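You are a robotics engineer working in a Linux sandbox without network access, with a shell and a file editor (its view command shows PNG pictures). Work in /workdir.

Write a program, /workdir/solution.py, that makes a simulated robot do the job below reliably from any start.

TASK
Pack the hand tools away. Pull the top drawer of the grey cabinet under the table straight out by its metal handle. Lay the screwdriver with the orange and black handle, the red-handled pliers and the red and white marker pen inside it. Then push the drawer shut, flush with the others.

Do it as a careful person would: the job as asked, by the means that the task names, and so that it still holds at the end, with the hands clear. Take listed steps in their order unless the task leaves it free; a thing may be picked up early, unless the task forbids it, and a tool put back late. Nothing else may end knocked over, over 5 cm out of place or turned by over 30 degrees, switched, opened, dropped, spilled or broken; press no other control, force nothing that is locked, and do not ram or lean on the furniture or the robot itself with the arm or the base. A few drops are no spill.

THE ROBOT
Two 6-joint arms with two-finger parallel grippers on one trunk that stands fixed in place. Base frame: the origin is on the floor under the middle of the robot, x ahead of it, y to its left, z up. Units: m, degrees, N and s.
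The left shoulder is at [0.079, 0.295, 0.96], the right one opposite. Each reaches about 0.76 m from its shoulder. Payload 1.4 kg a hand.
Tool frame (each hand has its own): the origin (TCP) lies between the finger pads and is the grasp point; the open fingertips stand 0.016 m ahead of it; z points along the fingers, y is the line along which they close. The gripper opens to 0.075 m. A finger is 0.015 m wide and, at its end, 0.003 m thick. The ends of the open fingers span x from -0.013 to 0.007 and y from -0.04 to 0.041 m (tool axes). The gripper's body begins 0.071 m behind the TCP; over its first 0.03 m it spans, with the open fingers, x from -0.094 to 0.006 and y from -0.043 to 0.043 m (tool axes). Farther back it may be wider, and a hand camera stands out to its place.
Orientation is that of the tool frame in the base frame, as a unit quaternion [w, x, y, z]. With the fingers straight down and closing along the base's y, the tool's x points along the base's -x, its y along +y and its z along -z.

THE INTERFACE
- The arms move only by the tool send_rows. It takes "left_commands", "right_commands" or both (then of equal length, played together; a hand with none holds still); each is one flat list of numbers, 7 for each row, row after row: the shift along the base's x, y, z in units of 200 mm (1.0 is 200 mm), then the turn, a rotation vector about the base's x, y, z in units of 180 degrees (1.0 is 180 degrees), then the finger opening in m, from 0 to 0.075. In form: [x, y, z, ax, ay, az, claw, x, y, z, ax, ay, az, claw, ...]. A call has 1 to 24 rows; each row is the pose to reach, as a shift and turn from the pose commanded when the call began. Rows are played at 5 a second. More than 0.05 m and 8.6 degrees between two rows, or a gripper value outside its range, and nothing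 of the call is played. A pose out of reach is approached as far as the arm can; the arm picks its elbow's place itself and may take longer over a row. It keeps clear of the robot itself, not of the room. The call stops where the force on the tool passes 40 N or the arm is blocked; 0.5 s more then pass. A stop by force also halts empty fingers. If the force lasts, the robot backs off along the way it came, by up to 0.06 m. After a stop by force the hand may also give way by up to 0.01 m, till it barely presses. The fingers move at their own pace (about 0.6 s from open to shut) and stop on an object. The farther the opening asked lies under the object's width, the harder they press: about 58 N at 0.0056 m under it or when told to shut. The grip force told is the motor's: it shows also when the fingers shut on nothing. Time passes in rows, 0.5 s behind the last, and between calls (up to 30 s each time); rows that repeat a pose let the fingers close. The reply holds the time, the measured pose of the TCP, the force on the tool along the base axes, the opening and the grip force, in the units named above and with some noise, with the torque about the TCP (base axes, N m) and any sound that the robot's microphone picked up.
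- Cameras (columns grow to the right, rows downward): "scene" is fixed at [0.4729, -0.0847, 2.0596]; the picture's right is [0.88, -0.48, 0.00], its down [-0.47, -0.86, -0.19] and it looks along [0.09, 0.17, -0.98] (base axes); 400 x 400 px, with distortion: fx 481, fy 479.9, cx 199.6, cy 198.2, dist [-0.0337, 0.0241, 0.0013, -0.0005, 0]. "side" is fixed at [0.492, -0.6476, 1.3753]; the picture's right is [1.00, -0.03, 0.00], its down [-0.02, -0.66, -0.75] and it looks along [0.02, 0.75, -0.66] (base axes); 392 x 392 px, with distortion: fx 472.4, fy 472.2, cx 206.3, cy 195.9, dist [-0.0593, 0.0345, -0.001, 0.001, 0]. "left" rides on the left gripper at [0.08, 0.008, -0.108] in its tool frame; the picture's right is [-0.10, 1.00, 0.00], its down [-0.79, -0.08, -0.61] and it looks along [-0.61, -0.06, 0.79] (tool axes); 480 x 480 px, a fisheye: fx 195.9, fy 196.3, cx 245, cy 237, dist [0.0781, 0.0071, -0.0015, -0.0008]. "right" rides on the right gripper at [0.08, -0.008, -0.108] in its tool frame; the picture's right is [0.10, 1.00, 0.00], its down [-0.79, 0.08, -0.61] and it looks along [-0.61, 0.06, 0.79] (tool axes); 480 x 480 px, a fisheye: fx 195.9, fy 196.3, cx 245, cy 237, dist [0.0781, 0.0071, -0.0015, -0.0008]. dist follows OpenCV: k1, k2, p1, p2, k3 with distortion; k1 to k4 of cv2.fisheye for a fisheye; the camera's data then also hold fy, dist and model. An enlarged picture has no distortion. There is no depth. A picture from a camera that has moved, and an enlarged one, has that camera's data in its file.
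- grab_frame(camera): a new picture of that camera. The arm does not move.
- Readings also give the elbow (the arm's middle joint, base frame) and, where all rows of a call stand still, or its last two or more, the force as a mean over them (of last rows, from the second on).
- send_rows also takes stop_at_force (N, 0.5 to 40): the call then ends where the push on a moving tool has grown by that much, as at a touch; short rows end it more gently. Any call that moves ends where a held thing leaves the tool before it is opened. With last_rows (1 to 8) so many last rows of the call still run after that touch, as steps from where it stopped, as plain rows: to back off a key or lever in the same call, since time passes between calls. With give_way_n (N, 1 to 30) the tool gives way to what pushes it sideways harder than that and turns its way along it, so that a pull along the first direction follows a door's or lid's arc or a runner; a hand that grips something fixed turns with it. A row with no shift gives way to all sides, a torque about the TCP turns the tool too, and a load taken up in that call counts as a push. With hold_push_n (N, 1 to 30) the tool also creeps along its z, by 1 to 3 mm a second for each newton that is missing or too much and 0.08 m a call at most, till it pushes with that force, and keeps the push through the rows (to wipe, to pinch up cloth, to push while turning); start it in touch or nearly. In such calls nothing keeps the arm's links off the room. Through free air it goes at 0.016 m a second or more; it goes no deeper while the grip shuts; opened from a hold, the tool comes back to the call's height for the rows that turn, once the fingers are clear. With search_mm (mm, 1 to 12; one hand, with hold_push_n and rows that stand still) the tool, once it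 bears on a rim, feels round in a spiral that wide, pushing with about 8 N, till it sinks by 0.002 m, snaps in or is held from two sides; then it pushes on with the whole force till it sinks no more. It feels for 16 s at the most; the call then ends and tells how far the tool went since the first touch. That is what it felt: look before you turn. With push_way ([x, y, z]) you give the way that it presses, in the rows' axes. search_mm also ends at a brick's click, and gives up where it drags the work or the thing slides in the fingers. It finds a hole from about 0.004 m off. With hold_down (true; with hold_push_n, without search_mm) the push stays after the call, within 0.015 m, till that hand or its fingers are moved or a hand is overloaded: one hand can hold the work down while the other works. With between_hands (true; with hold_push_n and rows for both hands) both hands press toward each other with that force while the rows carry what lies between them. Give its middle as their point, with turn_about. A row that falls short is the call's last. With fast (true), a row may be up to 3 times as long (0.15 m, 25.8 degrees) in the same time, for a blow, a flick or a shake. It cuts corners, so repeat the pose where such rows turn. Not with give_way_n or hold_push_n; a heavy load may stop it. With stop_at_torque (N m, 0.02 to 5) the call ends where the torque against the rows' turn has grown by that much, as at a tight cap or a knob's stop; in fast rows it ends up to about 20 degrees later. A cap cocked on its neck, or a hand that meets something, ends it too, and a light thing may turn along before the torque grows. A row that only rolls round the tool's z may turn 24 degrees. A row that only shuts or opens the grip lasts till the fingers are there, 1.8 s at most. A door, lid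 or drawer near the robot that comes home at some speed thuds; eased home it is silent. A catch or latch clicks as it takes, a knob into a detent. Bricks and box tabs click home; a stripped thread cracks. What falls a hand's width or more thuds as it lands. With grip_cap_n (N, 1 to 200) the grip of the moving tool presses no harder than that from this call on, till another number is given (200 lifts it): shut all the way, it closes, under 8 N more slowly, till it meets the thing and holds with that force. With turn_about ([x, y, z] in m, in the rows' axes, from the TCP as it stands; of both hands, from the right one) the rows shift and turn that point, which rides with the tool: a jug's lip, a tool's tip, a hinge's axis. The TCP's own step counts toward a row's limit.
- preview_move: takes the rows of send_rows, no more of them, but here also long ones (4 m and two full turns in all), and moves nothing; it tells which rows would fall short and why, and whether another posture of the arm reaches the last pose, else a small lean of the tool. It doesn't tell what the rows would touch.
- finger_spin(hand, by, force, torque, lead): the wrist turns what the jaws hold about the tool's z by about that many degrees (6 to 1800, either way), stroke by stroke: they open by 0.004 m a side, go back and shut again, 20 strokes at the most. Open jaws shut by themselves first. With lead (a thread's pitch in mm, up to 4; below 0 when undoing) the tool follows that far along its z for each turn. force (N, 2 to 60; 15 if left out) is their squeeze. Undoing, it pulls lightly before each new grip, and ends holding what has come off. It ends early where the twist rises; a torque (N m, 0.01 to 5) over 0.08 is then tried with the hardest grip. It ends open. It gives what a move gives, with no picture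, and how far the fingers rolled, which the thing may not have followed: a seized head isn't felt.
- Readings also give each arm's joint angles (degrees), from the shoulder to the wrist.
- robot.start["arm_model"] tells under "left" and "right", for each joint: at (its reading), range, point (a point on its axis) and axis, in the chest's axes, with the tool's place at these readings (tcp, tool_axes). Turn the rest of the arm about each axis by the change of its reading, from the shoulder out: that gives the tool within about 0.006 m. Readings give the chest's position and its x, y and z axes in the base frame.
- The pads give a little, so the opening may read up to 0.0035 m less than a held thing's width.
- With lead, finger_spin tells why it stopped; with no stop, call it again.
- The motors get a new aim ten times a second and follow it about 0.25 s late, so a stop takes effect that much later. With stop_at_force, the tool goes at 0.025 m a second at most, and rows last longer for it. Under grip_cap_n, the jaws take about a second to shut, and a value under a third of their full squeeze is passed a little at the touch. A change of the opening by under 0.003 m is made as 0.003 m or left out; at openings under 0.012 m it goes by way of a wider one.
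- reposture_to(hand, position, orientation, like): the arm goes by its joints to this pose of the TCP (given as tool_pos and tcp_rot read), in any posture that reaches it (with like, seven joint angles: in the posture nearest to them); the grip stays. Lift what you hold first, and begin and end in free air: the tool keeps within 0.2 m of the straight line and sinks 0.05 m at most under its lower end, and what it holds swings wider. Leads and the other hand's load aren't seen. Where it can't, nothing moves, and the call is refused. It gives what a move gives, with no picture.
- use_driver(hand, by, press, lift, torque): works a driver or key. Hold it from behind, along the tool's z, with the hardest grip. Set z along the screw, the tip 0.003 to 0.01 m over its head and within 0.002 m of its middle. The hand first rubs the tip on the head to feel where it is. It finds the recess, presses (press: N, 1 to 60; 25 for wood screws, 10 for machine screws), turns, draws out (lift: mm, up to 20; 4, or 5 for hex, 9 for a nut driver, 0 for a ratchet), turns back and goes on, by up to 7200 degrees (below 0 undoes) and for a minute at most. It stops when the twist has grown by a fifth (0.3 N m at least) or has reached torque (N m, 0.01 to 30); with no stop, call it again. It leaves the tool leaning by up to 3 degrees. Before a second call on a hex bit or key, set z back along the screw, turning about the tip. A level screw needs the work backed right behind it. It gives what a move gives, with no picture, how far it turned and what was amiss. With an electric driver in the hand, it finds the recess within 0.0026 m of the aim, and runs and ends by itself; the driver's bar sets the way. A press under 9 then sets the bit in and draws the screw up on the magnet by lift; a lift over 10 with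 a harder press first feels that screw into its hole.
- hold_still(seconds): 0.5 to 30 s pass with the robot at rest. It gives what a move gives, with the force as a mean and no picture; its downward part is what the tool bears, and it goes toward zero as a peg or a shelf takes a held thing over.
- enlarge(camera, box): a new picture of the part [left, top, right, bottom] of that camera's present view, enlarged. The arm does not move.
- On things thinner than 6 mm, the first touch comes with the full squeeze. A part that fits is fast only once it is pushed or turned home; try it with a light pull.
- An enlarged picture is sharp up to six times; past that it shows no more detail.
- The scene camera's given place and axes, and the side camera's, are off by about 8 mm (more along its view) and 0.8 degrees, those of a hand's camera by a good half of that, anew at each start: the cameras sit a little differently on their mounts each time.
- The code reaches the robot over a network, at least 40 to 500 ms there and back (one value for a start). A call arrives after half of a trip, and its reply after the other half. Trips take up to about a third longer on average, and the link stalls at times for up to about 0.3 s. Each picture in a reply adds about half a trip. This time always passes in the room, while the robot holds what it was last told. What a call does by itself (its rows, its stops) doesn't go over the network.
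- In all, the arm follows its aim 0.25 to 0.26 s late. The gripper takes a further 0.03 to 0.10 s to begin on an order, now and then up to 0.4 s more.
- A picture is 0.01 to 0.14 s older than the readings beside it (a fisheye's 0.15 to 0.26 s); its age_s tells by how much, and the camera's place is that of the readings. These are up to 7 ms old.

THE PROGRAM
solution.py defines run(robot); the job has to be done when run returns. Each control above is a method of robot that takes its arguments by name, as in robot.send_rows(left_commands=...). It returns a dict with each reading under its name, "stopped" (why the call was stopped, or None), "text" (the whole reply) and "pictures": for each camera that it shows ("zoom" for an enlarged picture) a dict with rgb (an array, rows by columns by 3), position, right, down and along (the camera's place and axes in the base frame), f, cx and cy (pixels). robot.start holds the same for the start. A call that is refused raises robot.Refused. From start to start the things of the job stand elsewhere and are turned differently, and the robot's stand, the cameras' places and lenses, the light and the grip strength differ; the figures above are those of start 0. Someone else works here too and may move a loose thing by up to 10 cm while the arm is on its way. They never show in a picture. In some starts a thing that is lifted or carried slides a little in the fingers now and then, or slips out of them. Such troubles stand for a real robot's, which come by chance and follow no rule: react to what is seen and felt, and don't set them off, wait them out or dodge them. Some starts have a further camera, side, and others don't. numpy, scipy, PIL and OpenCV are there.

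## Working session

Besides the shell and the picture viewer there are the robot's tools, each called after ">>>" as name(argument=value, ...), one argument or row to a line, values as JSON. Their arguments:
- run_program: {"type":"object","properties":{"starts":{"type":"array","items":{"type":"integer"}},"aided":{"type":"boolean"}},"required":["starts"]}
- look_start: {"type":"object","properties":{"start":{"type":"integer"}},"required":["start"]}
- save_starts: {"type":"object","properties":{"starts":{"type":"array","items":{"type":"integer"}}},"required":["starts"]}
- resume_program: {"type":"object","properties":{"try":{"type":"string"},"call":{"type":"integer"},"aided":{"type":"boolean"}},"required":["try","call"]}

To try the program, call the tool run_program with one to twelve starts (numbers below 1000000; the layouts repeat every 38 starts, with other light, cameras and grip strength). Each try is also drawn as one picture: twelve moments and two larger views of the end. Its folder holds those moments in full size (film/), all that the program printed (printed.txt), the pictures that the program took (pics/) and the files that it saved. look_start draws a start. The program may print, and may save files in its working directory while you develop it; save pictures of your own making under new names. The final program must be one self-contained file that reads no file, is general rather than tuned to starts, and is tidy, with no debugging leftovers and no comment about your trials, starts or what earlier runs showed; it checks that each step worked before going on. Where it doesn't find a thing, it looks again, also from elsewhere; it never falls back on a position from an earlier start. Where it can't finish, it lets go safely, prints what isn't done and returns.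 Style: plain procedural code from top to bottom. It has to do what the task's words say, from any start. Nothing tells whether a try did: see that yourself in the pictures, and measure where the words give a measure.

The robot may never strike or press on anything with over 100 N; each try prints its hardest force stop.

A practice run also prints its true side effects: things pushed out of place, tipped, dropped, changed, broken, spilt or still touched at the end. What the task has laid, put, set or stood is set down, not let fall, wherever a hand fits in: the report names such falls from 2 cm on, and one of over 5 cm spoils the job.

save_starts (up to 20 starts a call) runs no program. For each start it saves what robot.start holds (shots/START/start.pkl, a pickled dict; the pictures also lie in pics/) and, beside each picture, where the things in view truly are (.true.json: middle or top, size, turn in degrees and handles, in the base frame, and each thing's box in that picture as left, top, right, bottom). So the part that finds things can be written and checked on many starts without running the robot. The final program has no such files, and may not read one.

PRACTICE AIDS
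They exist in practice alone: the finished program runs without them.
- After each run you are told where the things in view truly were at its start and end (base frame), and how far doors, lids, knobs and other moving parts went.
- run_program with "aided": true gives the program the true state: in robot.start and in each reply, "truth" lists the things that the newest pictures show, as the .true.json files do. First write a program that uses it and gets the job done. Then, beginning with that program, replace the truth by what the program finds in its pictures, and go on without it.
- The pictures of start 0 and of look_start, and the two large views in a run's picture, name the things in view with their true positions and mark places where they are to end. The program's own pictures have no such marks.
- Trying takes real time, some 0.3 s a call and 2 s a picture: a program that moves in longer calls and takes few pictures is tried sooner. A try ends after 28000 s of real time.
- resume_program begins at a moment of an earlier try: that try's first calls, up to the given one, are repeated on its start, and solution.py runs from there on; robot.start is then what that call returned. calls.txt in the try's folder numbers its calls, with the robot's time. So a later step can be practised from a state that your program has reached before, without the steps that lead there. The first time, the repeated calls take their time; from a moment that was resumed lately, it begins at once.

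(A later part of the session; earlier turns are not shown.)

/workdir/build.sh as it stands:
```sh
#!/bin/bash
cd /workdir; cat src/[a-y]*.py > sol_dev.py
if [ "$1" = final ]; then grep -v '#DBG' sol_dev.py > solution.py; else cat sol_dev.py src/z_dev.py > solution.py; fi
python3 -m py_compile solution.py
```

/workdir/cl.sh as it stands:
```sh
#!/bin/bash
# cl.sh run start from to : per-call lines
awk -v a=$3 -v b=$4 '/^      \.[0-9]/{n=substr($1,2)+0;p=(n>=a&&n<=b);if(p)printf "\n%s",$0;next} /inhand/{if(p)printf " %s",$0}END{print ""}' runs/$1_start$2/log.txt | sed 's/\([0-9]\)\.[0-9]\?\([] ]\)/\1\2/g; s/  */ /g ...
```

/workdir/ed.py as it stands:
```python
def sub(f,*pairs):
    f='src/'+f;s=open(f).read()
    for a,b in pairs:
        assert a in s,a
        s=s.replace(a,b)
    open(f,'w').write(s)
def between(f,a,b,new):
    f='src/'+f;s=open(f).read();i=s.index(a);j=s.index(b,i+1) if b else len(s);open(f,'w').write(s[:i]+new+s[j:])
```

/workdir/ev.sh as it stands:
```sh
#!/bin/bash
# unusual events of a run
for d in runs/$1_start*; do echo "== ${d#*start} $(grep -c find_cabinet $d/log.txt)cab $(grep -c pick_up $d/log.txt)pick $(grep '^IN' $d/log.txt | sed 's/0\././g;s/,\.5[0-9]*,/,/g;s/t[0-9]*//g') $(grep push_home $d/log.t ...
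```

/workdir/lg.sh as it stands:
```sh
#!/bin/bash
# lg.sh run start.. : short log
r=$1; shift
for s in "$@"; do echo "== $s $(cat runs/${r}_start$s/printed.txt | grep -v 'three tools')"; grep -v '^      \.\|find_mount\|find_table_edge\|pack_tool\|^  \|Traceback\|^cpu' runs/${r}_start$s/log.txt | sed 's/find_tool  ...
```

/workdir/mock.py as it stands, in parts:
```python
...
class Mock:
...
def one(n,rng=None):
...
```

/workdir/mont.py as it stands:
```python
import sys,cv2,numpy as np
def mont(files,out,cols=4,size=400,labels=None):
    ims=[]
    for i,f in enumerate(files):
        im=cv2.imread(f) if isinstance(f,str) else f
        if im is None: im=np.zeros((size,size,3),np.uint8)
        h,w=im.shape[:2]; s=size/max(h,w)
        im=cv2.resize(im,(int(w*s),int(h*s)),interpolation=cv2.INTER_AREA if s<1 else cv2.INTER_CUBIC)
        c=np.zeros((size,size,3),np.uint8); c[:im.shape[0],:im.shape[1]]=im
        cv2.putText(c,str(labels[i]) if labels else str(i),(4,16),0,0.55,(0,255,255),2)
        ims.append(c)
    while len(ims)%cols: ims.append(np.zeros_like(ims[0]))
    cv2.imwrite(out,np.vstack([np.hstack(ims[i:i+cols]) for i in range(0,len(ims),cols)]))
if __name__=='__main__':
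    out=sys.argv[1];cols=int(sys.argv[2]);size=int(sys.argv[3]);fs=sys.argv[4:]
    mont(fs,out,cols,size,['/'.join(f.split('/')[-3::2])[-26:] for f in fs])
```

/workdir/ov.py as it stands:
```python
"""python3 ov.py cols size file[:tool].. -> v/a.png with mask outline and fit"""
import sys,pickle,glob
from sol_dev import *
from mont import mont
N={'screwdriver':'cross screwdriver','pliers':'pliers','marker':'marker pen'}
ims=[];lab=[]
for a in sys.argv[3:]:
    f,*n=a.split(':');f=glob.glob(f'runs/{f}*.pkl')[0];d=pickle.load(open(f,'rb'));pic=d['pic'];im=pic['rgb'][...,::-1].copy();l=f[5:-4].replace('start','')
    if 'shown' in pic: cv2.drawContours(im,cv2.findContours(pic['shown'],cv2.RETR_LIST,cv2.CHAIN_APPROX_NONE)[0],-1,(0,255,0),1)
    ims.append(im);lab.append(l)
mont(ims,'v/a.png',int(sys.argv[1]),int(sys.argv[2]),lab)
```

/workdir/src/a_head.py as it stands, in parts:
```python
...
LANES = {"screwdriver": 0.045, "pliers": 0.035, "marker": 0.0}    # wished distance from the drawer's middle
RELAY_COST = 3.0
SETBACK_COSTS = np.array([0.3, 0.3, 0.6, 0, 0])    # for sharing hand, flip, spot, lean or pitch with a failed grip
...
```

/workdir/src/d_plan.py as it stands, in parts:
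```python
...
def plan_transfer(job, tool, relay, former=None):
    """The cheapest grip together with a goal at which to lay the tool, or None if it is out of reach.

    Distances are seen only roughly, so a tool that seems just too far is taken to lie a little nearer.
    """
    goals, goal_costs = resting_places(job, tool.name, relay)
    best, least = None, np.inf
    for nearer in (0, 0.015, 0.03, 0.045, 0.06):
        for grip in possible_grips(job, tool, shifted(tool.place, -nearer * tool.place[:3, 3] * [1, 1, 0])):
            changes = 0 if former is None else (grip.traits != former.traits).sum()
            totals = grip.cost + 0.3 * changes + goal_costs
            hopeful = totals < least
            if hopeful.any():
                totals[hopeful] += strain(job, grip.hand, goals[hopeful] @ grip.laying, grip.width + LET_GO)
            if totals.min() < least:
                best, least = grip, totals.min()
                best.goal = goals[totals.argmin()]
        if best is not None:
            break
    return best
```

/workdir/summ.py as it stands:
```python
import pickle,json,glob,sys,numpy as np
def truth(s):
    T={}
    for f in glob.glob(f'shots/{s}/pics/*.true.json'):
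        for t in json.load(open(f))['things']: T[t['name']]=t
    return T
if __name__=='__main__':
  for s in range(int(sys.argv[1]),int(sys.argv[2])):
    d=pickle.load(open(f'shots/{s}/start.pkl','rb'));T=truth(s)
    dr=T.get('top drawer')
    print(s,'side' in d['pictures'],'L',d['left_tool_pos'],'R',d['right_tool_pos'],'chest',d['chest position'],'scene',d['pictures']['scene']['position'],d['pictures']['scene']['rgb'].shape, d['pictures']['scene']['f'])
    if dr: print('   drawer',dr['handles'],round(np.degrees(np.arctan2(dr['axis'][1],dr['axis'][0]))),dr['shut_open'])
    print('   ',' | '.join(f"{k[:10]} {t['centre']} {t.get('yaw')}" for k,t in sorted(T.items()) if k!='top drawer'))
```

```bash
cd /workdir; cat > t35.py <<'E'
import sys
import mock
from mock import *
seed,want=int(sys.argv[1]),[int(a) for a in sys.argv[2:]]
def w(n):
    g=getattr(S,n)
    def f(*a,**k):
        r=g(*a,**k)
        if n=='pick_up': print('  pick',a[1].name,a[1].place[:2,3].round(3),round(np.degrees(np.arctan2(a[1].place[1,0],a[1].place[0,0]))),a[2].traits,round(a[2].cost,1),r)
        elif n=='approach' and r is None: print('  approach None')
        return r
    setattr(S,n,f)
w('pick_up');w('approach')
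for par in (0,1):
    rng=np.random.default_rng(seed)
    for n in range(par,38,2):
        if n in want: one(n,rng)
        else: Mock(n,rng);rng.uniform()
E
python3 -W ignore t35.py 5 5 10 22 26 37 2>&1 | cut -c1-150
```

```text
  pick screwdriver [0.473 0.102] 137 [ -1   0   2 -15   0] 1.7 False
  pick screwdriver [0.473 0.102] 137 [ -1 180   1  15  25] 2.0 False
  pick screwdriver [0.473 0.102] 137 [ -1   0   0 -15   5] 2.4 False
  pick screwdriver [0.473 0.102] 137 [ -1 180   1  15  25] 3.5 False
  pick screwdriver [0.473 0.102] 137 [ -1   0   2 -15   0] 4.1 False
  pick screwdriver [0.473 0.102] 137 [  1 180   0   0  15] 1.5 False
  pick screwdriver [0.473 0.102] 137 [ -1   0   2 -15   0] 5.3 False
  pick screwdriver [0.473 0.102] 137 [  1 180   0   0  15] 2.7 False
10 Trouble: the screwdriver could not be picked up.
  pick pliers [0.72  0.456] -53 [ 1  0  2 20 40] 4.0 True
  pick marker [0.509 0.082] -17 [-1  0  3  5 35] 1.3 True
  pick screwdriver [0.473 0.102] 137 [  1 180   1   0  10] 3.4 True
  pick screwdriver [0.507 0.126] 60 [ -1   0   2 -10  15] 1.4 True
10 in  l4(14,4,15) r1(6,-5,-165) l3> r1(12,-1,180)    
  pick screwdriver [0.382 0.25 ] -179 [  1 180   0  -5   5] 0.4 True
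  pick pliers [0.603 0.62 ] -138 [  1 180   0   0  40] 1.2 True
  pick marker [0.689 0.183] -123 [  1 180   2 -25  25] 4.2 True
22 in  l0(8,-4,180) l1(6,2,-0) l4(12,5,-15)  SELF -0.011 b12 run/pack_tool/ld/lay_down/carry/follow  
  pick screwdriver [0.483 0.287] 139 [  1 180   0   5  15] 0.4 True
  pick pliers [0.729 0.424] -30 [ 1  0  2 15 40] 3.2 True
  pick marker [0.732 0.084] -116 [ -1 180   8 -20  45] 5.5 False
  pick marker [0.732 0.084] -116 [ -1 180   8 -20  45] 6.7 False
  pick marker [0.732 0.084] -116 [ -1 180   8 -20  45] 7.9 False
  pick marker [0.732 0.084] -116 [ -1 180   8 -20  45] 9.1 False
  pick marker [0.732 0.084] -116 [ -1 180   8 -20  45] 10.3 False
  pick marker [0.732 0.084] -116 [ -1 180   8 -20  45] 11.5 False
  pick marker [0.732 0.084] -116 [ -1 180   8 -20  45] 12.7 False
  pick marker [0.732 0.084] -116 [ -1 180   8 -20  45] 13.9 False
26 Trouble: the marker could not be picked up.
  pick marker [0.732 0.084] -116 [ -1 180   8 -20  45] 15.1 False
  pick marker [0.732 0.084] -116 [ -1 180   8 -20  45] 16.3 False
  pick marker [0.732 0.084] -116 [ -1 180   8 -20  45] 17.5 False
  pick marker [0.732 0.084] -116 [ -1 180   8 -20  45] 18.7 False
  pick marker [0.732 0.084] -116 [ -1 180   8 -20  45] 19.9 False
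  pick marker [0.732 0.084] -116 [ -1 180   8 -20  45] 21.1 False
  pick marker [0.732 0.084] -116 [ -1 180   8 -20  45] 22.3 False
  pick marker [0.732 0.084] -116 [ -1 180   8 -20  45] 23.5 False
26 Trouble: the marker could not be picked up.
26 Not done: packing the marker.
26 NOT  l0(8,-4,-165) l3(14,5,15)    
5 Trouble: no hand can reach the screwdriver.
  pick pliers [0.515 0.542] -79 [ 1  0  0  0 -5] 0.3 True
  pick marker [0.67  0.061] 29 [  1   0   3 -15  40] 2.6 True
5 Trouble: no hand can reach the screwdriver.
5 Not done: packing the screwdriver.
5 NOT  l0(8,-3,-0) l3(4,4,165)    
  pick screwdriver [0.256 0.298] 100 [1 0 0 5 5] 0.4 True
  pick pliers [0.534 0.479] 124 [  1 180   0   0  20] 0.4 True
  pick marker [0.544 0.   ] -62 [ 1  0  5  0 30] 0.9 True
37 in  l0(8,-4,180) l0(6,3,-0) l1(16,1,15)  SELF -0.013 b19 run/pack_tool/ld/lay_down/carry/follow  
```

```bash
cd /workdir; cat >> t35.py <<'E'
E
sed -i 's/^for par in (0,1):/_c=S.cleared\ndef cl(job,hand,path,load):\n    p=_c(job,hand,path,load);p0=evened(hand,path,.012)\n    R=[clearance(job,*body_balls(hand,q,job.opening[hand],load)) for q in (p0,p)]\n    if R[1][:,12:].min()<-.004: i=R[1][:,12:].min(1).argmin();print("  path",len(p),"at",i,pose_at(hand,p[i])[:3,3].round(3),p[i].round(),p0[i].round(),"ball",R[1][i].argmin(),(R[0].min(1)[max(i-6,0):i+7:2]*1e3).round(),(R[1].min(1)[max(i-6,0):i+7:2]*1e3).round(),R[1][[0,-1]].min(1).round(3))\n    return p\nS.cleared=cl\n&/' t35.py; python3 -W ignore t35.py 5 22 37 2>&1 | cut -c1-250
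```

```text
  pick screwdriver [0.382 0.25 ] -179 [  1 180   0  -5   5] 0.4 True
  path 70 at 0 [0.431 0.249 0.766] [ -5.  41. 100.  34.  -4.  -6.] [ -5.  41. 100.  34.  -4.  -6.] ball 21 [-12.  12.  36.  60.] [-12.  25.  49.  63.] [-0.012  0.001]
  pick pliers [0.603 0.62 ] -138 [  1 180   0   0  40] 1.2 True
  path 87 at 0 [0.602 0.619 0.766] [ 29.  70.  50.  21.   8. -10.] [ 29.  70.  50.  21.   8. -10.] ball 30 [-14.  10.  34.  57.] [-14.  29.  53.  63.] [-0.014  0.042]
  pick marker [0.689 0.183] -123 [  1 180   2 -25  25] 4.2 True
  path 60 at 0 [0.698 0.199 0.77 ] [ -9.  78.  33.  37.  13. -67.] [ -9.  78.  33.  37.  13. -67.] ball 20 [-9. 14. 38. 61.] [-9. 32. 55. 66.] [-0.009  0.03 ]
22 in  l0(8,-4,180) l1(6,2,-0) l4(12,5,-15)  SELF -0.011 b12 run/pack_tool/ld/lay_down/carry/follow  
  pick screwdriver [0.256 0.298] 100 [1 0 0 5 5] 0.4 True
  path 66 at 64 [ 0.236 -0.097  0.676] [ -62.   62.   82.   41.    3. -108.] [ -63.   62.   83.   42.    3. -108.] ball 19 [-25. -25. -25. -19.] [ 21.  14.  11. -16.] [-0.012 -0.007]
  path 11 at 0 [ 0.228 -0.098  0.664] [ -63.   64.   82.   40.    3. -108.] [ -63.   64.   82.   40.    3. -108.] ball 19 [-7. 11. 18. 20.] [-7. 15. 24. 26.] [-0.007  0.025]
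  pick pliers [0.534 0.479] 124 [  1 180   0   0  20] 0.4 True
  path 80 at 0 [0.535 0.477 0.767] [ 22.  63.  56.  56. -20.  77.] [ 22.  63.  56.  56. -20.  77.] ball 30 [-14.  10.  34.  57.] [-14.  27.  52.  62.] [-0.014  0.048]
  pick marker [0.544 0.   ] -62 [ 1  0  5  0 30] 0.9 True
  path 55 at 0 [ 0.548 -0.008  0.767] [-30.  67.  52.  35. -15.  28.] [-30.  67.  52.  35. -15.  28.] ball 20 [-10.  14.  37.  61.] [-10.  29.  53.  65.] [-0.01   0.032]
37 in  l0(8,-4,180) l0(6,3,-0) l1(16,1,15)  SELF -0.013 b19 run/pack_tool/ld/lay_down/carry/follow  
```

```bash
cd /workdir; python3 - <<'E'
from ed import *
sub('d_plan.py',('''        if best is not None:
            break
''','''        if least < AWKWARD_COST:
            break
'''))
sub('a_head.py',('RELAY_COST = 3.0','RELAY_COST, AWKWARD_COST = 3.0, 12.0'))
E
./build.sh
```

```text
(no output)
```

>>> run_program(
  starts=[43,58,59,76,77,79,80,81],
  aided=true,
)

```text
start 43: the program ran to its end; ended at 384 s after 190 calls; force stops 0; side effects: none; picture: runs/021_start43/film.png
truly, at the start (base frame, m): top drawer middle [0.585, 0.133, 0.537], slid to 0.0 (shut 0.0, open 0.315); cross screwdriver middle [0.251, 0.301, 0.775], turned 162.0 degrees; pliers middle [0.582, 0.513, 0.768], turned -49.0 degrees; marker pen middle [0.67, 0.07, 0.769], turned 136.0 degrees; parts brush middle [0.559, 0.403, 0.768], turned -37.0 degrees; scorched armature middle [0.401, 0.588, 0.768], turned -53.0 degrees; sponge middle [0.7, 0.29, 0.776]; rear wheelset middle [0.454, 0.589, 0.769], turned -70.0 degrees; parts tray middle [0.421, 0.605, 0.767], turned -45.0 degrees; split tyre middle [0.382, 0.615, 0.767], turned -45.0 degrees; cleaning rag middle [0.611, 0.156, 0.623], its own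 corners [[0.452, 0.147, 0.623], [0.613, 0.0, 0.624], [0.762, 0.162, 0.623], [0.601, 0.309, 0.624]], 100% lying open; motor armature middle [0.43, 0.625, 0.768], turned -25.0 degrees
truly, at the end (base frame, m): top drawer middle [0.585, 0.133, 0.537], slid to -0.0 (shut 0.0, open 0.315); cross screwdriver middle [0.619, 0.21, 0.531], turned 33.0 degrees; pliers middle [0.647, 0.145, 0.523], turned -118.0 degrees; marker pen middle [0.597, 0.146, 0.525], turned 55.0 degrees; parts box latch middle [0.209, 0.774, 0.782], turned to 13.0 degrees (shut 0.0, open 110.0); parts box lid middle [0.235, 0.798, 0.786], turned to 6.8 degrees (shut 0.0, open 172.0); brush holder middle [0.277, 0.766, 0.769], turned -45.0 degrees; slot car chassis middle [0.248, 0.793, 0.771], turned -45.0 degrees; parts box middle [0.235, 0.797, 0.77], turned -45.0 degrees; body clip middle [0.284, 0.78, 0.769], turned -45.0 degrees; parts tray middle [0.421, 0.605, 0.767], turned -45.0 degrees; rear wheelset middle [0.454, 0.589, 0.769], turned -70.0 degrees; gauss meter button middle [0.494, 0.725, 0.787], slid to -0.0 (shut 0.0, open 0.003)
truly, parts that move: top drawer slides from 0 (shut) to 315 (open) mm: 0 at the start, 0 to 290.9 on the way, -0 at the end; parts box latch turns from 0 (shut) to 110 (open) degrees: 13 at the start, 13 to 13 on the way, 13 at the end; parts box lid turns from 0 (shut) to 172 (open) degrees: 6.8 at the start, 6.8 to 6.8 on the way, 6.8 at the end; second drawer slides from 0 (shut) to 315 (open) mm: 0 at the start, 0 to 0 on the way, 0 at the end; third drawer slides from 0 (shut) to 315 (open) mm: 0 at the start, 0 to 0 on the way, 0 at the end; fourth drawer slides from 0 (shut) to 315 (open) mm: 0 at the start, 0 to 0 on the way, 0 at the end; armature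 tester button slides from 0 (shut) to 3 (open) mm: -0 at the start, -0 to -0 on the way, -0 at the end; bench scale tare button slides from 0 (shut) to 2 (open) mm: -0 at the start, -0 to -0 on the way, -0 at the end
The three tools are in the drawer, and it is shut.

start 58: the program ran to its end; ended at 495 s after 221 calls; force stops 0; side effects: none; picture: runs/021_start58/film.png
truly, at the start (base frame, m): top drawer middle [0.585, 0.133, 0.537], slid to 0.0 (shut 0.0, open 0.315); cross screwdriver middle [0.41, 0.212, 0.775], turned -73.0 degrees; pliers middle [0.645, 0.482, 0.768], turned -48.0 degrees; marker pen middle [0.672, 0.174, 0.769], turned 134.0 degrees; parts brush middle [0.558, 0.403, 0.768], turned -37.0 degrees; scorched armature middle [0.401, 0.588, 0.768], turned -53.0 degrees; rear wheelset middle [0.454, 0.59, 0.769], turned -70.0 degrees; split tyre middle [0.382, 0.615, 0.767], turned -45.0 degrees; parts tray middle [0.42, 0.605, 0.767], turned -45.0 degrees; sponge middle [0.7, 0.29, 0.776]; motor armature middle [0.429, 0.626, 0.768], turned -25.0 degrees; cleaning rag middle [0.611, 0.156, 0.623], its own corners [[0.452, 0.148, 0.623], [0.613, 0.001, 0.624], [0.762, 0.162, 0.623], [0.601, 0.309, 0.624]], 100% lying open
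truly, at the end (base frame, m): top drawer middle [0.585, 0.133, 0.537], slid to -0.0 (shut 0.0, open 0.315); cross screwdriver middle [0.59, 0.2, 0.531], turned 43.0 degrees; pliers middle [0.623, 0.105, 0.524], turned -117.0 degrees; marker pen middle [0.577, 0.138, 0.528], turned 60.0 degrees; parts box latch middle [0.208, 0.774, 0.782], turned to 13.0 degrees (shut 0.0, open 110.0); parts box lid middle [0.235, 0.798, 0.786], turned to 6.8 degrees (shut 0.0, open 172.0); parts box middle [0.235, 0.797, 0.77], turned -45.0 degrees; slot car chassis middle [0.248, 0.793, 0.771], turned -45.0 degrees; brush holder middle [0.277, 0.766, 0.769], turned -45.0 degrees; body clip middle [0.284, 0.78, 0.769], turned -45.0 degrees; parts tray middle [0.42, 0.605, 0.767], turned -45.0 degrees; rear wheelset middle [0.454, 0.59, 0.769], turned -70.0 degrees; throttle plunger middle [0.036, 0.984, 0.81], slid to -0.0 (shut 0.0, open 0.013); speed controller middle [0.042, 0.99, 0.779], turned -45.0 degrees; controller lead middle [0.115, 1.007, 0.765]; gauss meter button middle [0.494, 0.725, 0.787], slid to -0.0 (shut 0.0, open 0.003)
truly, parts that move: top drawer slides from 0 (shut) to 315 (open) mm: 0 at the start, 0 to 282.5 on the way, -0 at the end; parts box latch turns from 0 (shut) to 110 (open) degrees: 13 at the start, 13 to 13 on the way, 13 at the end; parts box lid turns from 0 (shut) to 172 (open) degrees: 6.8 at the start, 6.8 to 6.8 on the way, 6.8 at the end; second drawer slides from 0 (shut) to 315 (open) mm: 0 at the start, 0 to 0 on the way, 0 at the end; third drawer slides from 0 (shut) to 315 (open) mm: 0 at the start, 0 to 0 on the way, 0 at the end; fourth drawer slides from 0 (shut) to 315 (open) mm: 0 at the start, 0 to 0 on the way, 0 at the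 end; armature tester button slides from 0 (shut) to 3 (open) mm: -0 at the start, -0 to -0 on the way, -0 at the end; throttle plunger slides from 0 (shut) to 13 (open) mm: -0 at the start, -0 to -0 on the way, -0 at the end
The three tools are in the drawer, and it is shut.

start 59: the program ran to its end; ended at 381 s after 184 calls; force stops 0; side effects: none; picture: runs/021_start59/film.png
truly, at the start (base frame, m): top drawer middle [0.585, 0.133, 0.537], slid to 0.0 (shut 0.0, open 0.315); cross screwdriver middle [0.392, 0.301, 0.775], turned -171.0 degrees; pliers middle [0.648, 0.446, 0.768], turned 109.0 degrees; marker pen middle [0.547, 0.108, 0.769], turned -53.0 degrees; parts brush middle [0.558, 0.403, 0.768], turned -37.0 degrees; sponge middle [0.7, 0.29, 0.776]; scorched armature middle [0.401, 0.588, 0.768], turned -53.0 degrees; rear wheelset middle [0.454, 0.59, 0.769], turned -70.0 degrees; cleaning rag middle [0.611, 0.156, 0.623], its own corners [[0.452, 0.148, 0.623], [0.613, 0.001, 0.624], [0.762, 0.162, 0.623], [0.601, 0.309, 0.624]], 100% lying open; parts tray middle [0.42, 0.605, 0.767], turned -45.0 degrees; split tyre middle [0.382, 0.615, 0.767], turned -45.0 degrees; motor armature middle [0.429, 0.626, 0.768], turned -25.0 degrees; chipped motor magnet middle [0.401, 0.649, 0.768], turned -45.0 degrees
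truly, at the end (base frame, m): top drawer middle [0.585, 0.133, 0.537], slid to 0.0002 (shut 0.0, open 0.315); cross screwdriver middle [0.613, 0.224, 0.531], turned 46.0 degrees; pliers middle [0.682, 0.162, 0.523], turned 47.0 degrees; marker pen middle [0.656, 0.228, 0.525], turned 46.0 degrees; parts tray middle [0.42, 0.605, 0.767], turned -45.0 degrees; motor armature middle [0.429, 0.626, 0.768], turned -25.0 degrees; rear wheelset middle [0.454, 0.59, 0.769], turned -70.0 degrees; throttle plunger middle [0.036, 0.984, 0.81], slid to -0.0 (shut 0.0, open 0.013)
truly, parts that move: top drawer slides from 0 (shut) to 315 (open) mm: 0 at the start, 0 to 305.8 on the way, 0.2 at the end; gauss meter button slides from 0 (shut) to 3 (open) mm: -0 at the start, -0 to -0 on the way, -0 at the end; second drawer slides from 0 (shut) to 315 (open) mm: 0 at the start, 0 to 0 on the way, 0 at the end; third drawer slides from 0 (shut) to 315 (open) mm: 0 at the start, 0 to 0 on the way, 0 at the end; fourth drawer slides from 0 (shut) to 315 (open) mm: 0 at the start, 0 to 0 on the way, 0 at the end; fifth drawer slides from 0 (shut) to 315 (open) mm: 0 at the start, 0 to 0 on the way, 0 at the end; armature tester button slides from 0 (shut) to 3 (open) mm: -0 at the start, -0 to -0 on the way, -0 at the end; cleaner start button slides from 0 (shut) to 3 (open) mm: -0 at the start, -0 to -0 on the way, -0 at the end
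The three tools are in the drawer, and it is shut.

start 76: the program ran to its end; ended at 511 s after 233 calls; force stops 0; side effects: none; picture: runs/021_start76/film.png
truly, at the start (base frame, m): top drawer middle [0.621, 0.168, 0.537], slid to 0.0 (shut 0.0, open 0.315); cross screwdriver middle [0.522, 0.294, 0.775], turned 21.0 degrees; pliers middle [0.706, 0.522, 0.768], turned -85.0 degrees; marker pen middle [0.738, 0.085, 0.769], turned -4.0 degrees; parts brush middle [0.594, 0.438, 0.768], turned -37.0 degrees
truly, at the end (base frame, m): top drawer middle [0.621, 0.168, 0.537], slid to -0.0 (shut 0.0, open 0.315); cross screwdriver middle [0.635, 0.248, 0.531], turned 44.0 degrees; pliers middle [0.685, 0.193, 0.524], turned -130.0 degrees; marker pen middle [0.632, 0.183, 0.525], turned 63.0 degrees; parts box latch middle [0.244, 0.81, 0.782], turned to 13.0 degrees (shut 0.0, open 110.0); parts box lid middle [0.27, 0.833, 0.786], turned to 6.8 degrees (shut 0.0, open 172.0); brush holder middle [0.313, 0.801, 0.769], turned -45.0 degrees; parts box middle [0.27, 0.832, 0.77], turned -45.0 degrees; slot car chassis middle [0.284, 0.828, 0.771], turned -45.0 degrees; parts tray middle [0.456, 0.64, 0.767], turned -45.0 degrees; rear wheelset middle [0.49, 0.625, 0.769], turned -70.0 degrees
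truly, parts that move: top drawer slides from 0 (shut) to 315 (open) mm: 0 at the start, 0 to 286.9 on the way, -0 at the end; parts box latch turns from 0 (shut) to 110 (open) degrees: 13 at the start, 13 to 13 on the way, 13 at the end; parts box lid turns from 0 (shut) to 172 (open) degrees: 6.8 at the start, 6.8 to 6.8 on the way, 6.8 at the end; second drawer slides from 0 (shut) to 315 (open) mm: 0 at the start, 0 to 0 on the way, 0 at the end; third drawer slides from 0 (shut) to 315 (open) mm: 0 at the start, 0 to 0 on the way, 0 at the end; fourth drawer slides from 0 (shut) to 315 (open) mm: 0 at the start, 0 to 0 on the way, 0 at the end; armature tester button slides from 0 (shut) to 3 (open) mm: -0 at the start, -0 to -0 on the way, -0 at the end; bench scale tare button slides from 0 (shut) to 2 (open) mm: -0 at the start, -0 to -0 on the way, -0 at the end
The three tools are in the drawer, and it is shut.

start 77: the program ran to its end; ended at 403 s after 192 calls; force stops 0; side effects: none; picture: runs/021_start77/film.png
truly, at the start (base frame, m): top drawer middle [0.585, 0.133, 0.537], slid to 0.0 (shut 0.0, open 0.315); cross screwdriver middle [0.299, 0.315, 0.775], turned -56.0 degrees; pliers middle [0.701, 0.496, 0.768], turned 157.0 degrees; marker pen middle [0.634, 0.09, 0.769], turned 137.0 degrees; parts brush middle [0.558, 0.403, 0.768], turned -37.0 degrees; sponge middle [0.7, 0.29, 0.776]; scorched armature middle [0.401, 0.588, 0.768], turned -53.0 degrees; rear wheelset middle [0.454, 0.59, 0.769], turned -70.0 degrees; parts tray middle [0.42, 0.605, 0.767], turned -45.0 degrees; split tyre middle [0.382, 0.615, 0.767], turned -45.0 degrees
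truly, at the end (base frame, m): top drawer middle [0.585, 0.133, 0.537], slid to -0.0 (shut 0.0, open 0.315); cross screwdriver middle [0.6, 0.224, 0.531], turned 49.0 degrees; pliers middle [0.626, 0.121, 0.524], turned 59.0 degrees; marker pen middle [0.635, 0.208, 0.523], turned -133.0 degrees; parts box middle [0.235, 0.797, 0.77], turned -45.0 degrees; parts tray middle [0.42, 0.605, 0.767], turned -45.0 degrees; rear wheelset middle [0.454, 0.59, 0.769], turned -70.0 degrees
truly, parts that move: top drawer slides from 0 (shut) to 315 (open) mm: 0 at the start, 0 to 301.3 on the way, -0 at the end; gauss meter button slides from 0 (shut) to 3 (open) mm: -0 at the start, -0 to -0 on the way, -0 at the end; second drawer slides from 0 (shut) to 315 (open) mm: 0 at the start, 0 to 0 on the way, 0 at the end; third drawer slides from 0 (shut) to 315 (open) mm: 0 at the start, 0 to 0 on the way, 0 at the end; fourth drawer slides from 0 (shut) to 315 (open) mm: 0 at the start, 0 to 0 on the way, 0 at the end; armature tester button slides from 0 (shut) to 3 (open) mm: -0 at the start, -0 to -0 on the way, -0 at the end; bench scale tare button slides from 0 (shut) to 2 (open) mm: -0 at the start, -0 to -0 on the way, -0 at the end; parts box latch turns from 0 (shut) to 110 (open) degrees: 13 at the start, 13 to 13 on the way, 13 at the end
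The three tools are in the drawer, and it is shut.

start 79: the program ran to its end; ended at 482 s after 232 calls; force stops 0; side effects: sponge was pushed out of place; picture: runs/021_start79/film.png
truly, at the start (base frame, m): top drawer middle [0.621, 0.168, 0.537], slid to 0.0 (shut 0.0, open 0.315); cross screwdriver middle [0.395, 0.364, 0.775], turned -35.0 degrees; pliers middle [0.754, 0.474, 0.768], turned -49.0 degrees; marker pen middle [0.607, 0.147, 0.769], turned -14.0 degrees; parts brush middle [0.594, 0.439, 0.768], turned -37.0 degrees; sponge middle [0.735, 0.326, 0.776]; scorched armature middle [0.436, 0.623, 0.768], turned -53.0 degrees; rear wheelset middle [0.489, 0.625, 0.769], turned -70.0 degrees; parts tray middle [0.456, 0.64, 0.767], turned -45.0 degrees; split tyre middle [0.417, 0.651, 0.767], turned -45.0 degrees
truly, at the end (base frame, m): top drawer middle [0.621, 0.168, 0.537], slid to -0.0 (shut 0.0, open 0.315); cross screwdriver middle [0.635, 0.253, 0.531], turned 46.0 degrees; pliers middle [0.674, 0.213, 0.523], turned -151.0 degrees; marker pen middle [0.669, 0.248, 0.525], turned 44.0 degrees; parts box latch middle [0.244, 0.81, 0.782], turned to 13.0 degrees (shut 0.0, open 110.0); parts box middle [0.27, 0.832, 0.77], turned -45.0 degrees; parts tray middle [0.456, 0.64, 0.767], turned -45.0 degrees; rear wheelset middle [0.489, 0.625, 0.769], turned -70.0 degrees
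truly, parts that move: top drawer slides from 0 (shut) to 315 (open) mm: 0 at the start, 0 to 292.6 on the way, -0 at the end; parts box latch turns from 0 (shut) to 110 (open) degrees: 13 at the start, 13 to 13 on the way, 13 at the end; second drawer slides from 0 (shut) to 315 (open) mm: 0 at the start, 0 to 0 on the way, 0 at the end; third drawer slides from 0 (shut) to 315 (open) mm: 0 at the start, 0 to 0 on the way, 0 at the end; fourth drawer slides from 0 (shut) to 315 (open) mm: 0 at the start, 0 to 0 on the way, 0 at the end; armature tester button slides from 0 (shut) to 3 (open) mm: -0 at the start, -0 to -0 on the way, -0 at the end; gauss meter button slides from 0 (shut) to 3 (open) mm: -0 at the start, -0 to -0 on the way, -0 at the end; parts box lid turns from 0 (shut) to 172 (open) degrees: 6.8 at the start, 6.8 to 6.8 on the way, 6.8 at the end
The three tools are in the drawer, and it is shut.

start 80: the program ran to its end; ended at 557 s after 277 calls; force stops 1, the hardest at 40 N; side effects: none; picture: runs/021_start80/film.png
truly, at the start (base frame, m): top drawer middle [0.656, 0.133, 0.537], slid to 0.0 (shut 0.0, open 0.315); cross screwdriver middle [0.323, 0.298, 0.775], turned 106.0 degrees; pliers middle [0.702, 0.476, 0.768], turned 123.0 degrees; marker pen middle [0.715, 0.035, 0.769], turned -121.0 degrees
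truly, at the end (base frame, m): top drawer middle [0.655, 0.132, 0.537], slid to 0.001 (shut 0.0, open 0.315); cross screwdriver middle [0.674, 0.216, 0.531], turned 50.0 degrees; pliers middle [0.76, 0.139, 0.523], turned 53.0 degrees; marker pen middle [0.742, 0.066, 0.77], turned -105.0 degrees; parts box latch middle [0.279, 0.774, 0.782], turned to 13.0 degrees (shut 0.0, open 110.0); parts box lid middle [0.306, 0.798, 0.786], turned to 6.8 degrees (shut 0.0, open 172.0); parts box middle [0.306, 0.797, 0.77], turned -45.0 degrees; slot car chassis middle [0.319, 0.793, 0.771], turned -45.0 degrees; parts tray middle [0.491, 0.605, 0.767], turned -45.0 degrees; motor armature middle [0.5, 0.625, 0.768], turned -25.0 degrees; speed controller middle [0.113, 0.99, 0.779], turned -45.0 degrees; rear wheelset middle [0.525, 0.589, 0.769], turned -70.0 degrees
truly, parts that move: top drawer slides from 0 (shut) to 315 (open) mm: 0 at the start, 0 to 288.9 on the way, 1 at the end; parts box latch turns from 0 (shut) to 110 (open) degrees: 13 at the start, 13 to 13 on the way, 13 at the end; parts box lid turns from 0 (shut) to 172 (open) degrees: 6.8 at the start, 6.8 to 6.8 on the way, 6.8 at the end; second drawer slides from 0 (shut) to 315 (open) mm: 0 at the start, 0 to 0 on the way, 0 at the end; third drawer slides from 0 (shut) to 315 (open) mm: 0 at the start, 0 to 0 on the way, 0 at the end; fourth drawer slides from 0 (shut) to 315 (open) mm: 0 at the start, 0 to 0 on the way, 0 at the end; gauss meter button slides from 0 (shut) to 3 (open) mm: -0 at the start, -0 to -0 on the way, -0 at the end; armature tester button slides from 0 (shut) to 3 (open) mm: -0 at the start, -0 to -0 on the way, -0 at the end
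Trouble: no hand can reach the marker.
Trouble: no hand can reach the marker.
Not done: packing the marker.

start 81: the program ran to its end; ended at 379 s after 188 calls; force stops 0; side effects: none; picture: runs/021_start81/film.png
truly, at the start (base frame, m): top drawer middle [0.585, 0.133, 0.537], slid to 0.0 (shut 0.0, open 0.315); cross screwdriver middle [0.251, 0.301, 0.775], turned 162.0 degrees; pliers middle [0.582, 0.513, 0.768], turned -49.0 degrees; marker pen middle [0.67, 0.07, 0.769], turned 136.0 degrees; parts brush middle [0.558, 0.403, 0.768], turned -37.0 degrees; sponge middle [0.7, 0.29, 0.776]; scorched armature middle [0.401, 0.588, 0.768], turned -53.0 degrees; rear wheelset middle [0.454, 0.59, 0.769], turned -70.0 degrees; parts tray middle [0.42, 0.605, 0.767], turned -45.0 degrees; split tyre middle [0.382, 0.615, 0.767], turned -45.0 degrees; motor armature middle [0.429, 0.626, 0.768], turned -25.0 degrees; chipped motor magnet middle [0.401, 0.649, 0.768], turned -45.0 degrees
truly, at the end (base frame, m): top drawer middle [0.585, 0.133, 0.537], slid to -0.0 (shut 0.0, open 0.315); cross screwdriver middle [0.62, 0.213, 0.531], turned 40.0 degrees; pliers middle [0.648, 0.145, 0.523], turned -120.0 degrees; marker pen middle [0.606, 0.147, 0.525], turned 59.0 degrees; parts box latch middle [0.208, 0.774, 0.782], turned to 13.0 degrees (shut 0.0, open 110.0); parts box lid middle [0.235, 0.798, 0.786], turned to 6.8 degrees (shut 0.0, open 172.0); brush holder middle [0.277, 0.766, 0.769], turned -45.0 degrees; slot car chassis middle [0.248, 0.793, 0.771], turned -45.0 degrees; parts box middle [0.235, 0.797, 0.77], turned -45.0 degrees; slot car chassis middle [0.256, 0.799, 0.771], turned -45.0 degrees; body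 clip middle [0.284, 0.78, 0.769], turned -45.0 degrees; slot car chassis middle [0.263, 0.806, 0.771], turned -45.0 degrees; parts tray middle [0.42, 0.605, 0.767], turned -45.0 degrees; rear wheelset middle [0.454, 0.59, 0.769], turned -70.0 degrees; gauss meter button middle [0.494, 0.725, 0.787], slid to -0.0 (shut 0.0, open 0.003)
truly, parts that move: top drawer slides from 0 (shut) to 315 (open) mm: 0 at the start, 0 to 299 on the way, -0 at the end; parts box latch turns from 0 (shut) to 110 (open) degrees: 13 at the start, 13 to 13 on the way, 13 at the end; parts box lid turns from 0 (shut) to 172 (open) degrees: 6.8 at the start, 6.8 to 6.8 on the way, 6.8 at the end; second drawer slides from 0 (shut) to 315 (open) mm: 0 at the start, 0 to 0 on the way, 0 at the end; third drawer slides from 0 (shut) to 315 (open) mm: 0 at the start, 0 to 0 on the way, 0 at the end; armature tester button slides from 0 (shut) to 3 (open) mm: -0 at the start, -0 to -0 on the way, -0 at the end; bench scale tare button slides from 0 (shut) to 2 (open) mm: -0 at the start, -0 to -0 on the way, -0 at the end; fourth drawer slides from 0 (shut) to 315 (open) mm: 0 at the start, 0 to 0 on the way, 0 at the end
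The three tools are in the drawer, and it is shut.
```

```bash
cd /workdir; ./ev.sh 021; ./lg.sh 021 79 | sed -n '/ pli /,/ mar /p' | head -40
```

```text
== 43 2cab 3pick IN <.054,-.031,168> <.081,.035,17> <.115,-.002,-170> <.172,.001,99> .2909 True (-0.029 0.068 0.559)
== 58 2cab 4pick IN <.074,-.045,178> <.118,.046,18> <.127,-.009,-165> <.164,.010,101> .2825 True (-0.021 0.073 0.555)
 !! 49 run/pack_tool/lay_down/carry/follow stopped in row 8 (left hand): the held thing left the tool; the comman
 49 lay_down False TRUE<-.096,-.194,.775,65>t0
 ## moved 201 marker pen [-18. 11. 1.] -1.0
== 59 2cab 3pick IN <.064,-.045,-179> <.058,.047,-178> <.030,-.018,-179> <.185,-.001,100> .3052 True (-0.020 0.064 0.578)
== 76 2cab 4pick IN <.062,-.047,179> <.066,.029,5> <.111,-.004,-162> <.165,.007,101> .2868 True (-0.027 0.064 0.567)
 ## moved 79 pliers [-44. -3. .] 1.0
== 77 2cab 3pick IN <.069,-.054,-176> <.123,.037,-166> <.054,-.019,2> <.178,-.013,96> .3012 True (-0.030 0.053 0.577)
== 79 2cab 4pick IN <.065,-.049,-179> <.065,.007,-16> <.045,-.022,179> <.171,.000,100> .2924 True (-0.025 0.046 0.582)
 ## moved 100 sponge [-45. -64. .] 0
 ## moved 119 pliers [-11. 32. .] 14.0
== 80 2cab 7pick IN <.057,-.046,-175> <.051,.069,-172> <-.172,.108,.770,30> <.168,.001,100> .2889 True (-0.027 0.058 0.563)
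 155 pick_up False 
 187 pick_up False 
 219 pick_up False 
 !! 245 run/pack_tool/pick_up/nudge/reach stopped in row 1 (right hand): the force on the tool passed its limit 
 260 pick_up False 
== 81 2cab 3pick IN <.059,-.033,175> <.088,.035,15> <.117,.004,-166> <.177,-.001,100> .299 True (-0.034 0.056 0.572)
73 pli .80 sp.00 s <.013,.022,-.008,1> [L 0 4 25 40 5.9 <-.086,-.120,165>] 
76 pli .87 sp.02 l <.007,.021,-.008,-0> [L 0 4 25 40 6.0 <-.086,-.120,165>] 
79 pli .85 sp.02 l <.007,.020,-.008,-0> fd .012 
88 pli .66 sp.00 l <-.012,.013,-.008,0>
88 still_there True pick True 
## moved 100 sponge [-45. -64. .] 0 fd .008 
111 lay True TRUE<-.088,-.122,.768,167>t1
114 pli .75 sp.00 s <.013,-.005,-.008,0> [L 0 0 0 -10 .4 <.080,.020,-15>] 
117 pli .79 sp.00 l <.002,.002,-.008,-1> [L 0 0 0 -10 .3 <.080,.020,-15>] 
## moved 118 pliers [-5. 13. .] 5.0
## moved 119 pliers [-11. 32. .] 14.0
120 pli .61 sp.00 l <-.008,.003,-.008,-2> [L 0 0 0 -10 .2 <.080,.020,-15>] 
123 pli .79 sp.00 l <-.001,.005,-.008,-1> [L 0 0 0 -10 .2 <.080,.020,-15>] 
126 pli .77 sp.00 l <-.004,.008,-.008,-1> fd -.003 
138 pli .79 sp.00 l <-.003,.009,-.008,-1>
138 still_there True pick True 
151 find_drawer .010 fd .010 
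163 lay True TRUE<.066,.006,.523,-15>t1
169 pli .71 sp.00 rD <-.009,-.007,-.007,1>
172 mar .79 s <.019,.005,-.009,-0> [L 0 4 0 30 .7 <.040,-.020,180>] 
```

```bash
cd /workdir; ./lg.sh 021 80 | sed -n '/ mar /,$p' | head -40
```

```text
125 mar .78 s <.009,.001,-.009,-0> [R 180 8 -20 45 5.4 <-.070,-.120,15>] 
129 mar .80 r <.016,-.000,-.009,3> [R 180 8 -15 45 4.8 <-.070,-.120,15>] 
132 mar .75 r <.029,.002,-.009,2> fd .003 
144 mar .58 r <.045,.005,-.009,2>
144 still_there True pick False 
158 mar .77 s <.009,.001,-.010,1> [R 180 8 -20 45 6.6 <-.070,-.120,15>] 
162 mar .80 r <.016,-.001,-.010,3> [R 180 8 -20 45 6.7 <-.070,-.120,15>] 
165 mar .73 r <.029,.001,-.010,3> fd .003 
176 mar .59 r <.045,.003,-.010,3>
176 still_there True pick False 
190 mar .78 s <.008,.001,-.010,0> [R 180 8 -20 45 8.0 <-.070,-.120,15>] 
194 mar .80 r <.016,-.002,-.010,2> [R 180 8 -20 45 7.8 <-.070,-.120,15>] 
197 mar .72 r <.027,.000,-.010,1> fd .003 
208 mar .63 r <.039,.001,-.010,2>
208 still_there True pick False 
222 mar .78 s <.008,.001,-.010,0> [R 180 7 -20 45 6.6 <-.070,-.120,-0>] 
226 mar .80 r <.016,-.001,-.010,3> [R 180 7 -20 45 6.5 <-.070,-.120,-0>] 
229 mar .72 r <.026,-.001,-.010,2> fd .003 
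240 mar .64 r <.035,-.001,-.010,1>
240 still_there True pick False 
263 mar .78 s <.009,-.002,-.010,0> None 
264 mar .78 s <.009,-.002,-.010,0> None 
IN <.057,-.046,.531,-175>t0 <.051,.069,.523,-172>t1 <-.172,.108,.770,30>t90 <.168,.001,.518,100>t0 .2889
!! 271 run/shut_drawer/push_home/nudge/reach {'heard': 'click'}
274 push_home True (-.027 .058 .563)
275 shut_drawer True 
```

```bash
cd /workdir; ./cl.sh 021 79 98 102; ./cl.sh 021 80 141 155;  ./cl.sh 021 80 241 247; grep '## moved' runs/021_start80/log.txt; python3 ov.py 4 400 021_start80/p129 021_start80/p132 021_start80/p144 021_start79/p088
```

```text
 .98 l6 [694 521 787] lag [13 6 29] rot [1 -4 -0] F [-5 -1 4] gap 0.0131 21 [-24 79 31 30 58 -73] ih [-0 -13 -5] 2 1
 .99 l6 [694 521 787] lag [13 6 29] rot [1 -4 -0] F [-6 -3 3] gap 0.0128 55 [-24 79 32 30 58 -73] ih [-0 -13 -5] 1 1
 .100 l24 [498 233 854] lag [-4 -1 -7] rot [-0 2 -1] F [-0 1 -2] gap 0.0128 55 [23 34 100 21 134 7] ih [1 -2 -8] 1 13
 .101 l6 [433 137 856] lag [-0 -1 -4] rot [-1 0 0] F [-5 7 -1] gap 0.0128 54 [38 51 68 75 139 60] ih [5 0 -0] 3 13
 .102 l2 [435 135 823] lag [1 -4 -2] rot [-2 0 0] F [1 -0 -0] gap 0.0128 54 [38 55 70 70 139 60] ih [6 1 -1] 3 13

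 .141 r1 [680 -34 781] lag [1 3 14] rot [0 -0 -0] F [-1 -0 2] gap 0.0551 0 [21 78 34 23 72 -38]
 .142 r1 [681 -33 781] lag [3 4 19] rot [0 -1 -0] F [-2 -0 3] gap 0.0551 0 [21 79 34 22 72 -38]
 .145 r1 [681 -34 780] lag [3 3 21] rot [0 -1 -0] F [-3 -1 3] gap 0.0551 0 [21 79 34 22 72 -38]
 .146 r1 [681 -33 780] lag [3 3 23] rot [0 -1 -0] F [-8 -3 5] gap 0.0551 0 [21 79 33 22 72 -38]
 .147 r1 [682 -33 778] lag [3 4 23] rot [1 -1 -0] F [-6 -2 4] gap 0.0443 0 [21 80 33 22 71 -38]
 .148 r1 [681 -33 777] lag [3 4 23] rot [1 -0 -0] F [-7 -3 5] gap 0.0331 1 [21 80 32 22 71 -38]
 .149 r1 [683 -33 775] lag [4 5 24] rot [1 -1 0] F [-6 -2 5] gap 0.0223 0 [21 80 32 22 71 -38]
 .150 r6 [685 -33 772] lag [6 5 20] rot [1 -2 0] F [-3 -0 4] gap 0 46 [21 80 34 20 71 -38] ih [-30 -2 11] -2 36
 .151 r6 [685 -33 772] lag [6 5 20] rot [1 -2 0] F [-2 -1 4] gap 0 46 [21 80 34 20 71 -38] ih [-30 -2 11] -2 36
 .152 r6 [685 -33 772] lag [6 5 20] rot [1 -2 0] F [-3 -1 3] gap 0 46 [21 80 34 20 71 -38] ih [-30 -2 11] -2 36
 .153 r6 [685 -33 772] lag [6 5 20] rot [1 -2 0] F [-3 -0 3] gap 0 46 [21 80 34 20 71 -38] ih [-30 -2 11] -2 36
 .154 r6 [699 -41 780] lag [20 -3 29] rot [1 -5 -1] F [3 -0 2] gap 0.0547 0 [20 80 33 18 72 -39]
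 .155 r7 [662 -29 811] lag [-1 -3 -13] rot [-0 0 0] F [9 3 -3] gap 0.0547 0 [22 72 40 25 73 -38]

 .241 r1 [680 -9 782] lag [1 4 20] rot [0 -0 0] F [0 -0 3] gap 0.0547 0 [24 80 33 20 74 -42]
 .242 r1 [680 -10 782] lag [2 3 22] rot [0 -0 0] F [-4 -2 4] gap 0.0547 0 [23 80 33 20 73 -42]
 .243 r1 [680 -10 781] lag [2 3 25] rot [0 -0 0] F [-8 -3 6] gap 0.0547 0 [23 80 32 20 73 -42]
 .244 r1 [683 -9 780] lag [5 5 25] rot [1 -1 0] F [-8 -4 6] gap 0.0439 0 [23 80 32 19 74 -42]
 .245 r1 [683 -9 779] lag [4 5 26] rot [1 -1 0] F [-0 0 0] gap 0.0328 0 [23 80 32 20 73 -42]
 .246 r1 [684 -9 780] lag [1 0 3] rot [0 -0 -0] F [9 3 0] gap 0.0328 0 [23 80 32 19 73 -42]
 .247 r1 [684 -8 779] lag [1 0 5] rot [0 -0 -0] F [-2 -2 1] gap 0.0328 0 [23 80 32 19 73 -42]
```

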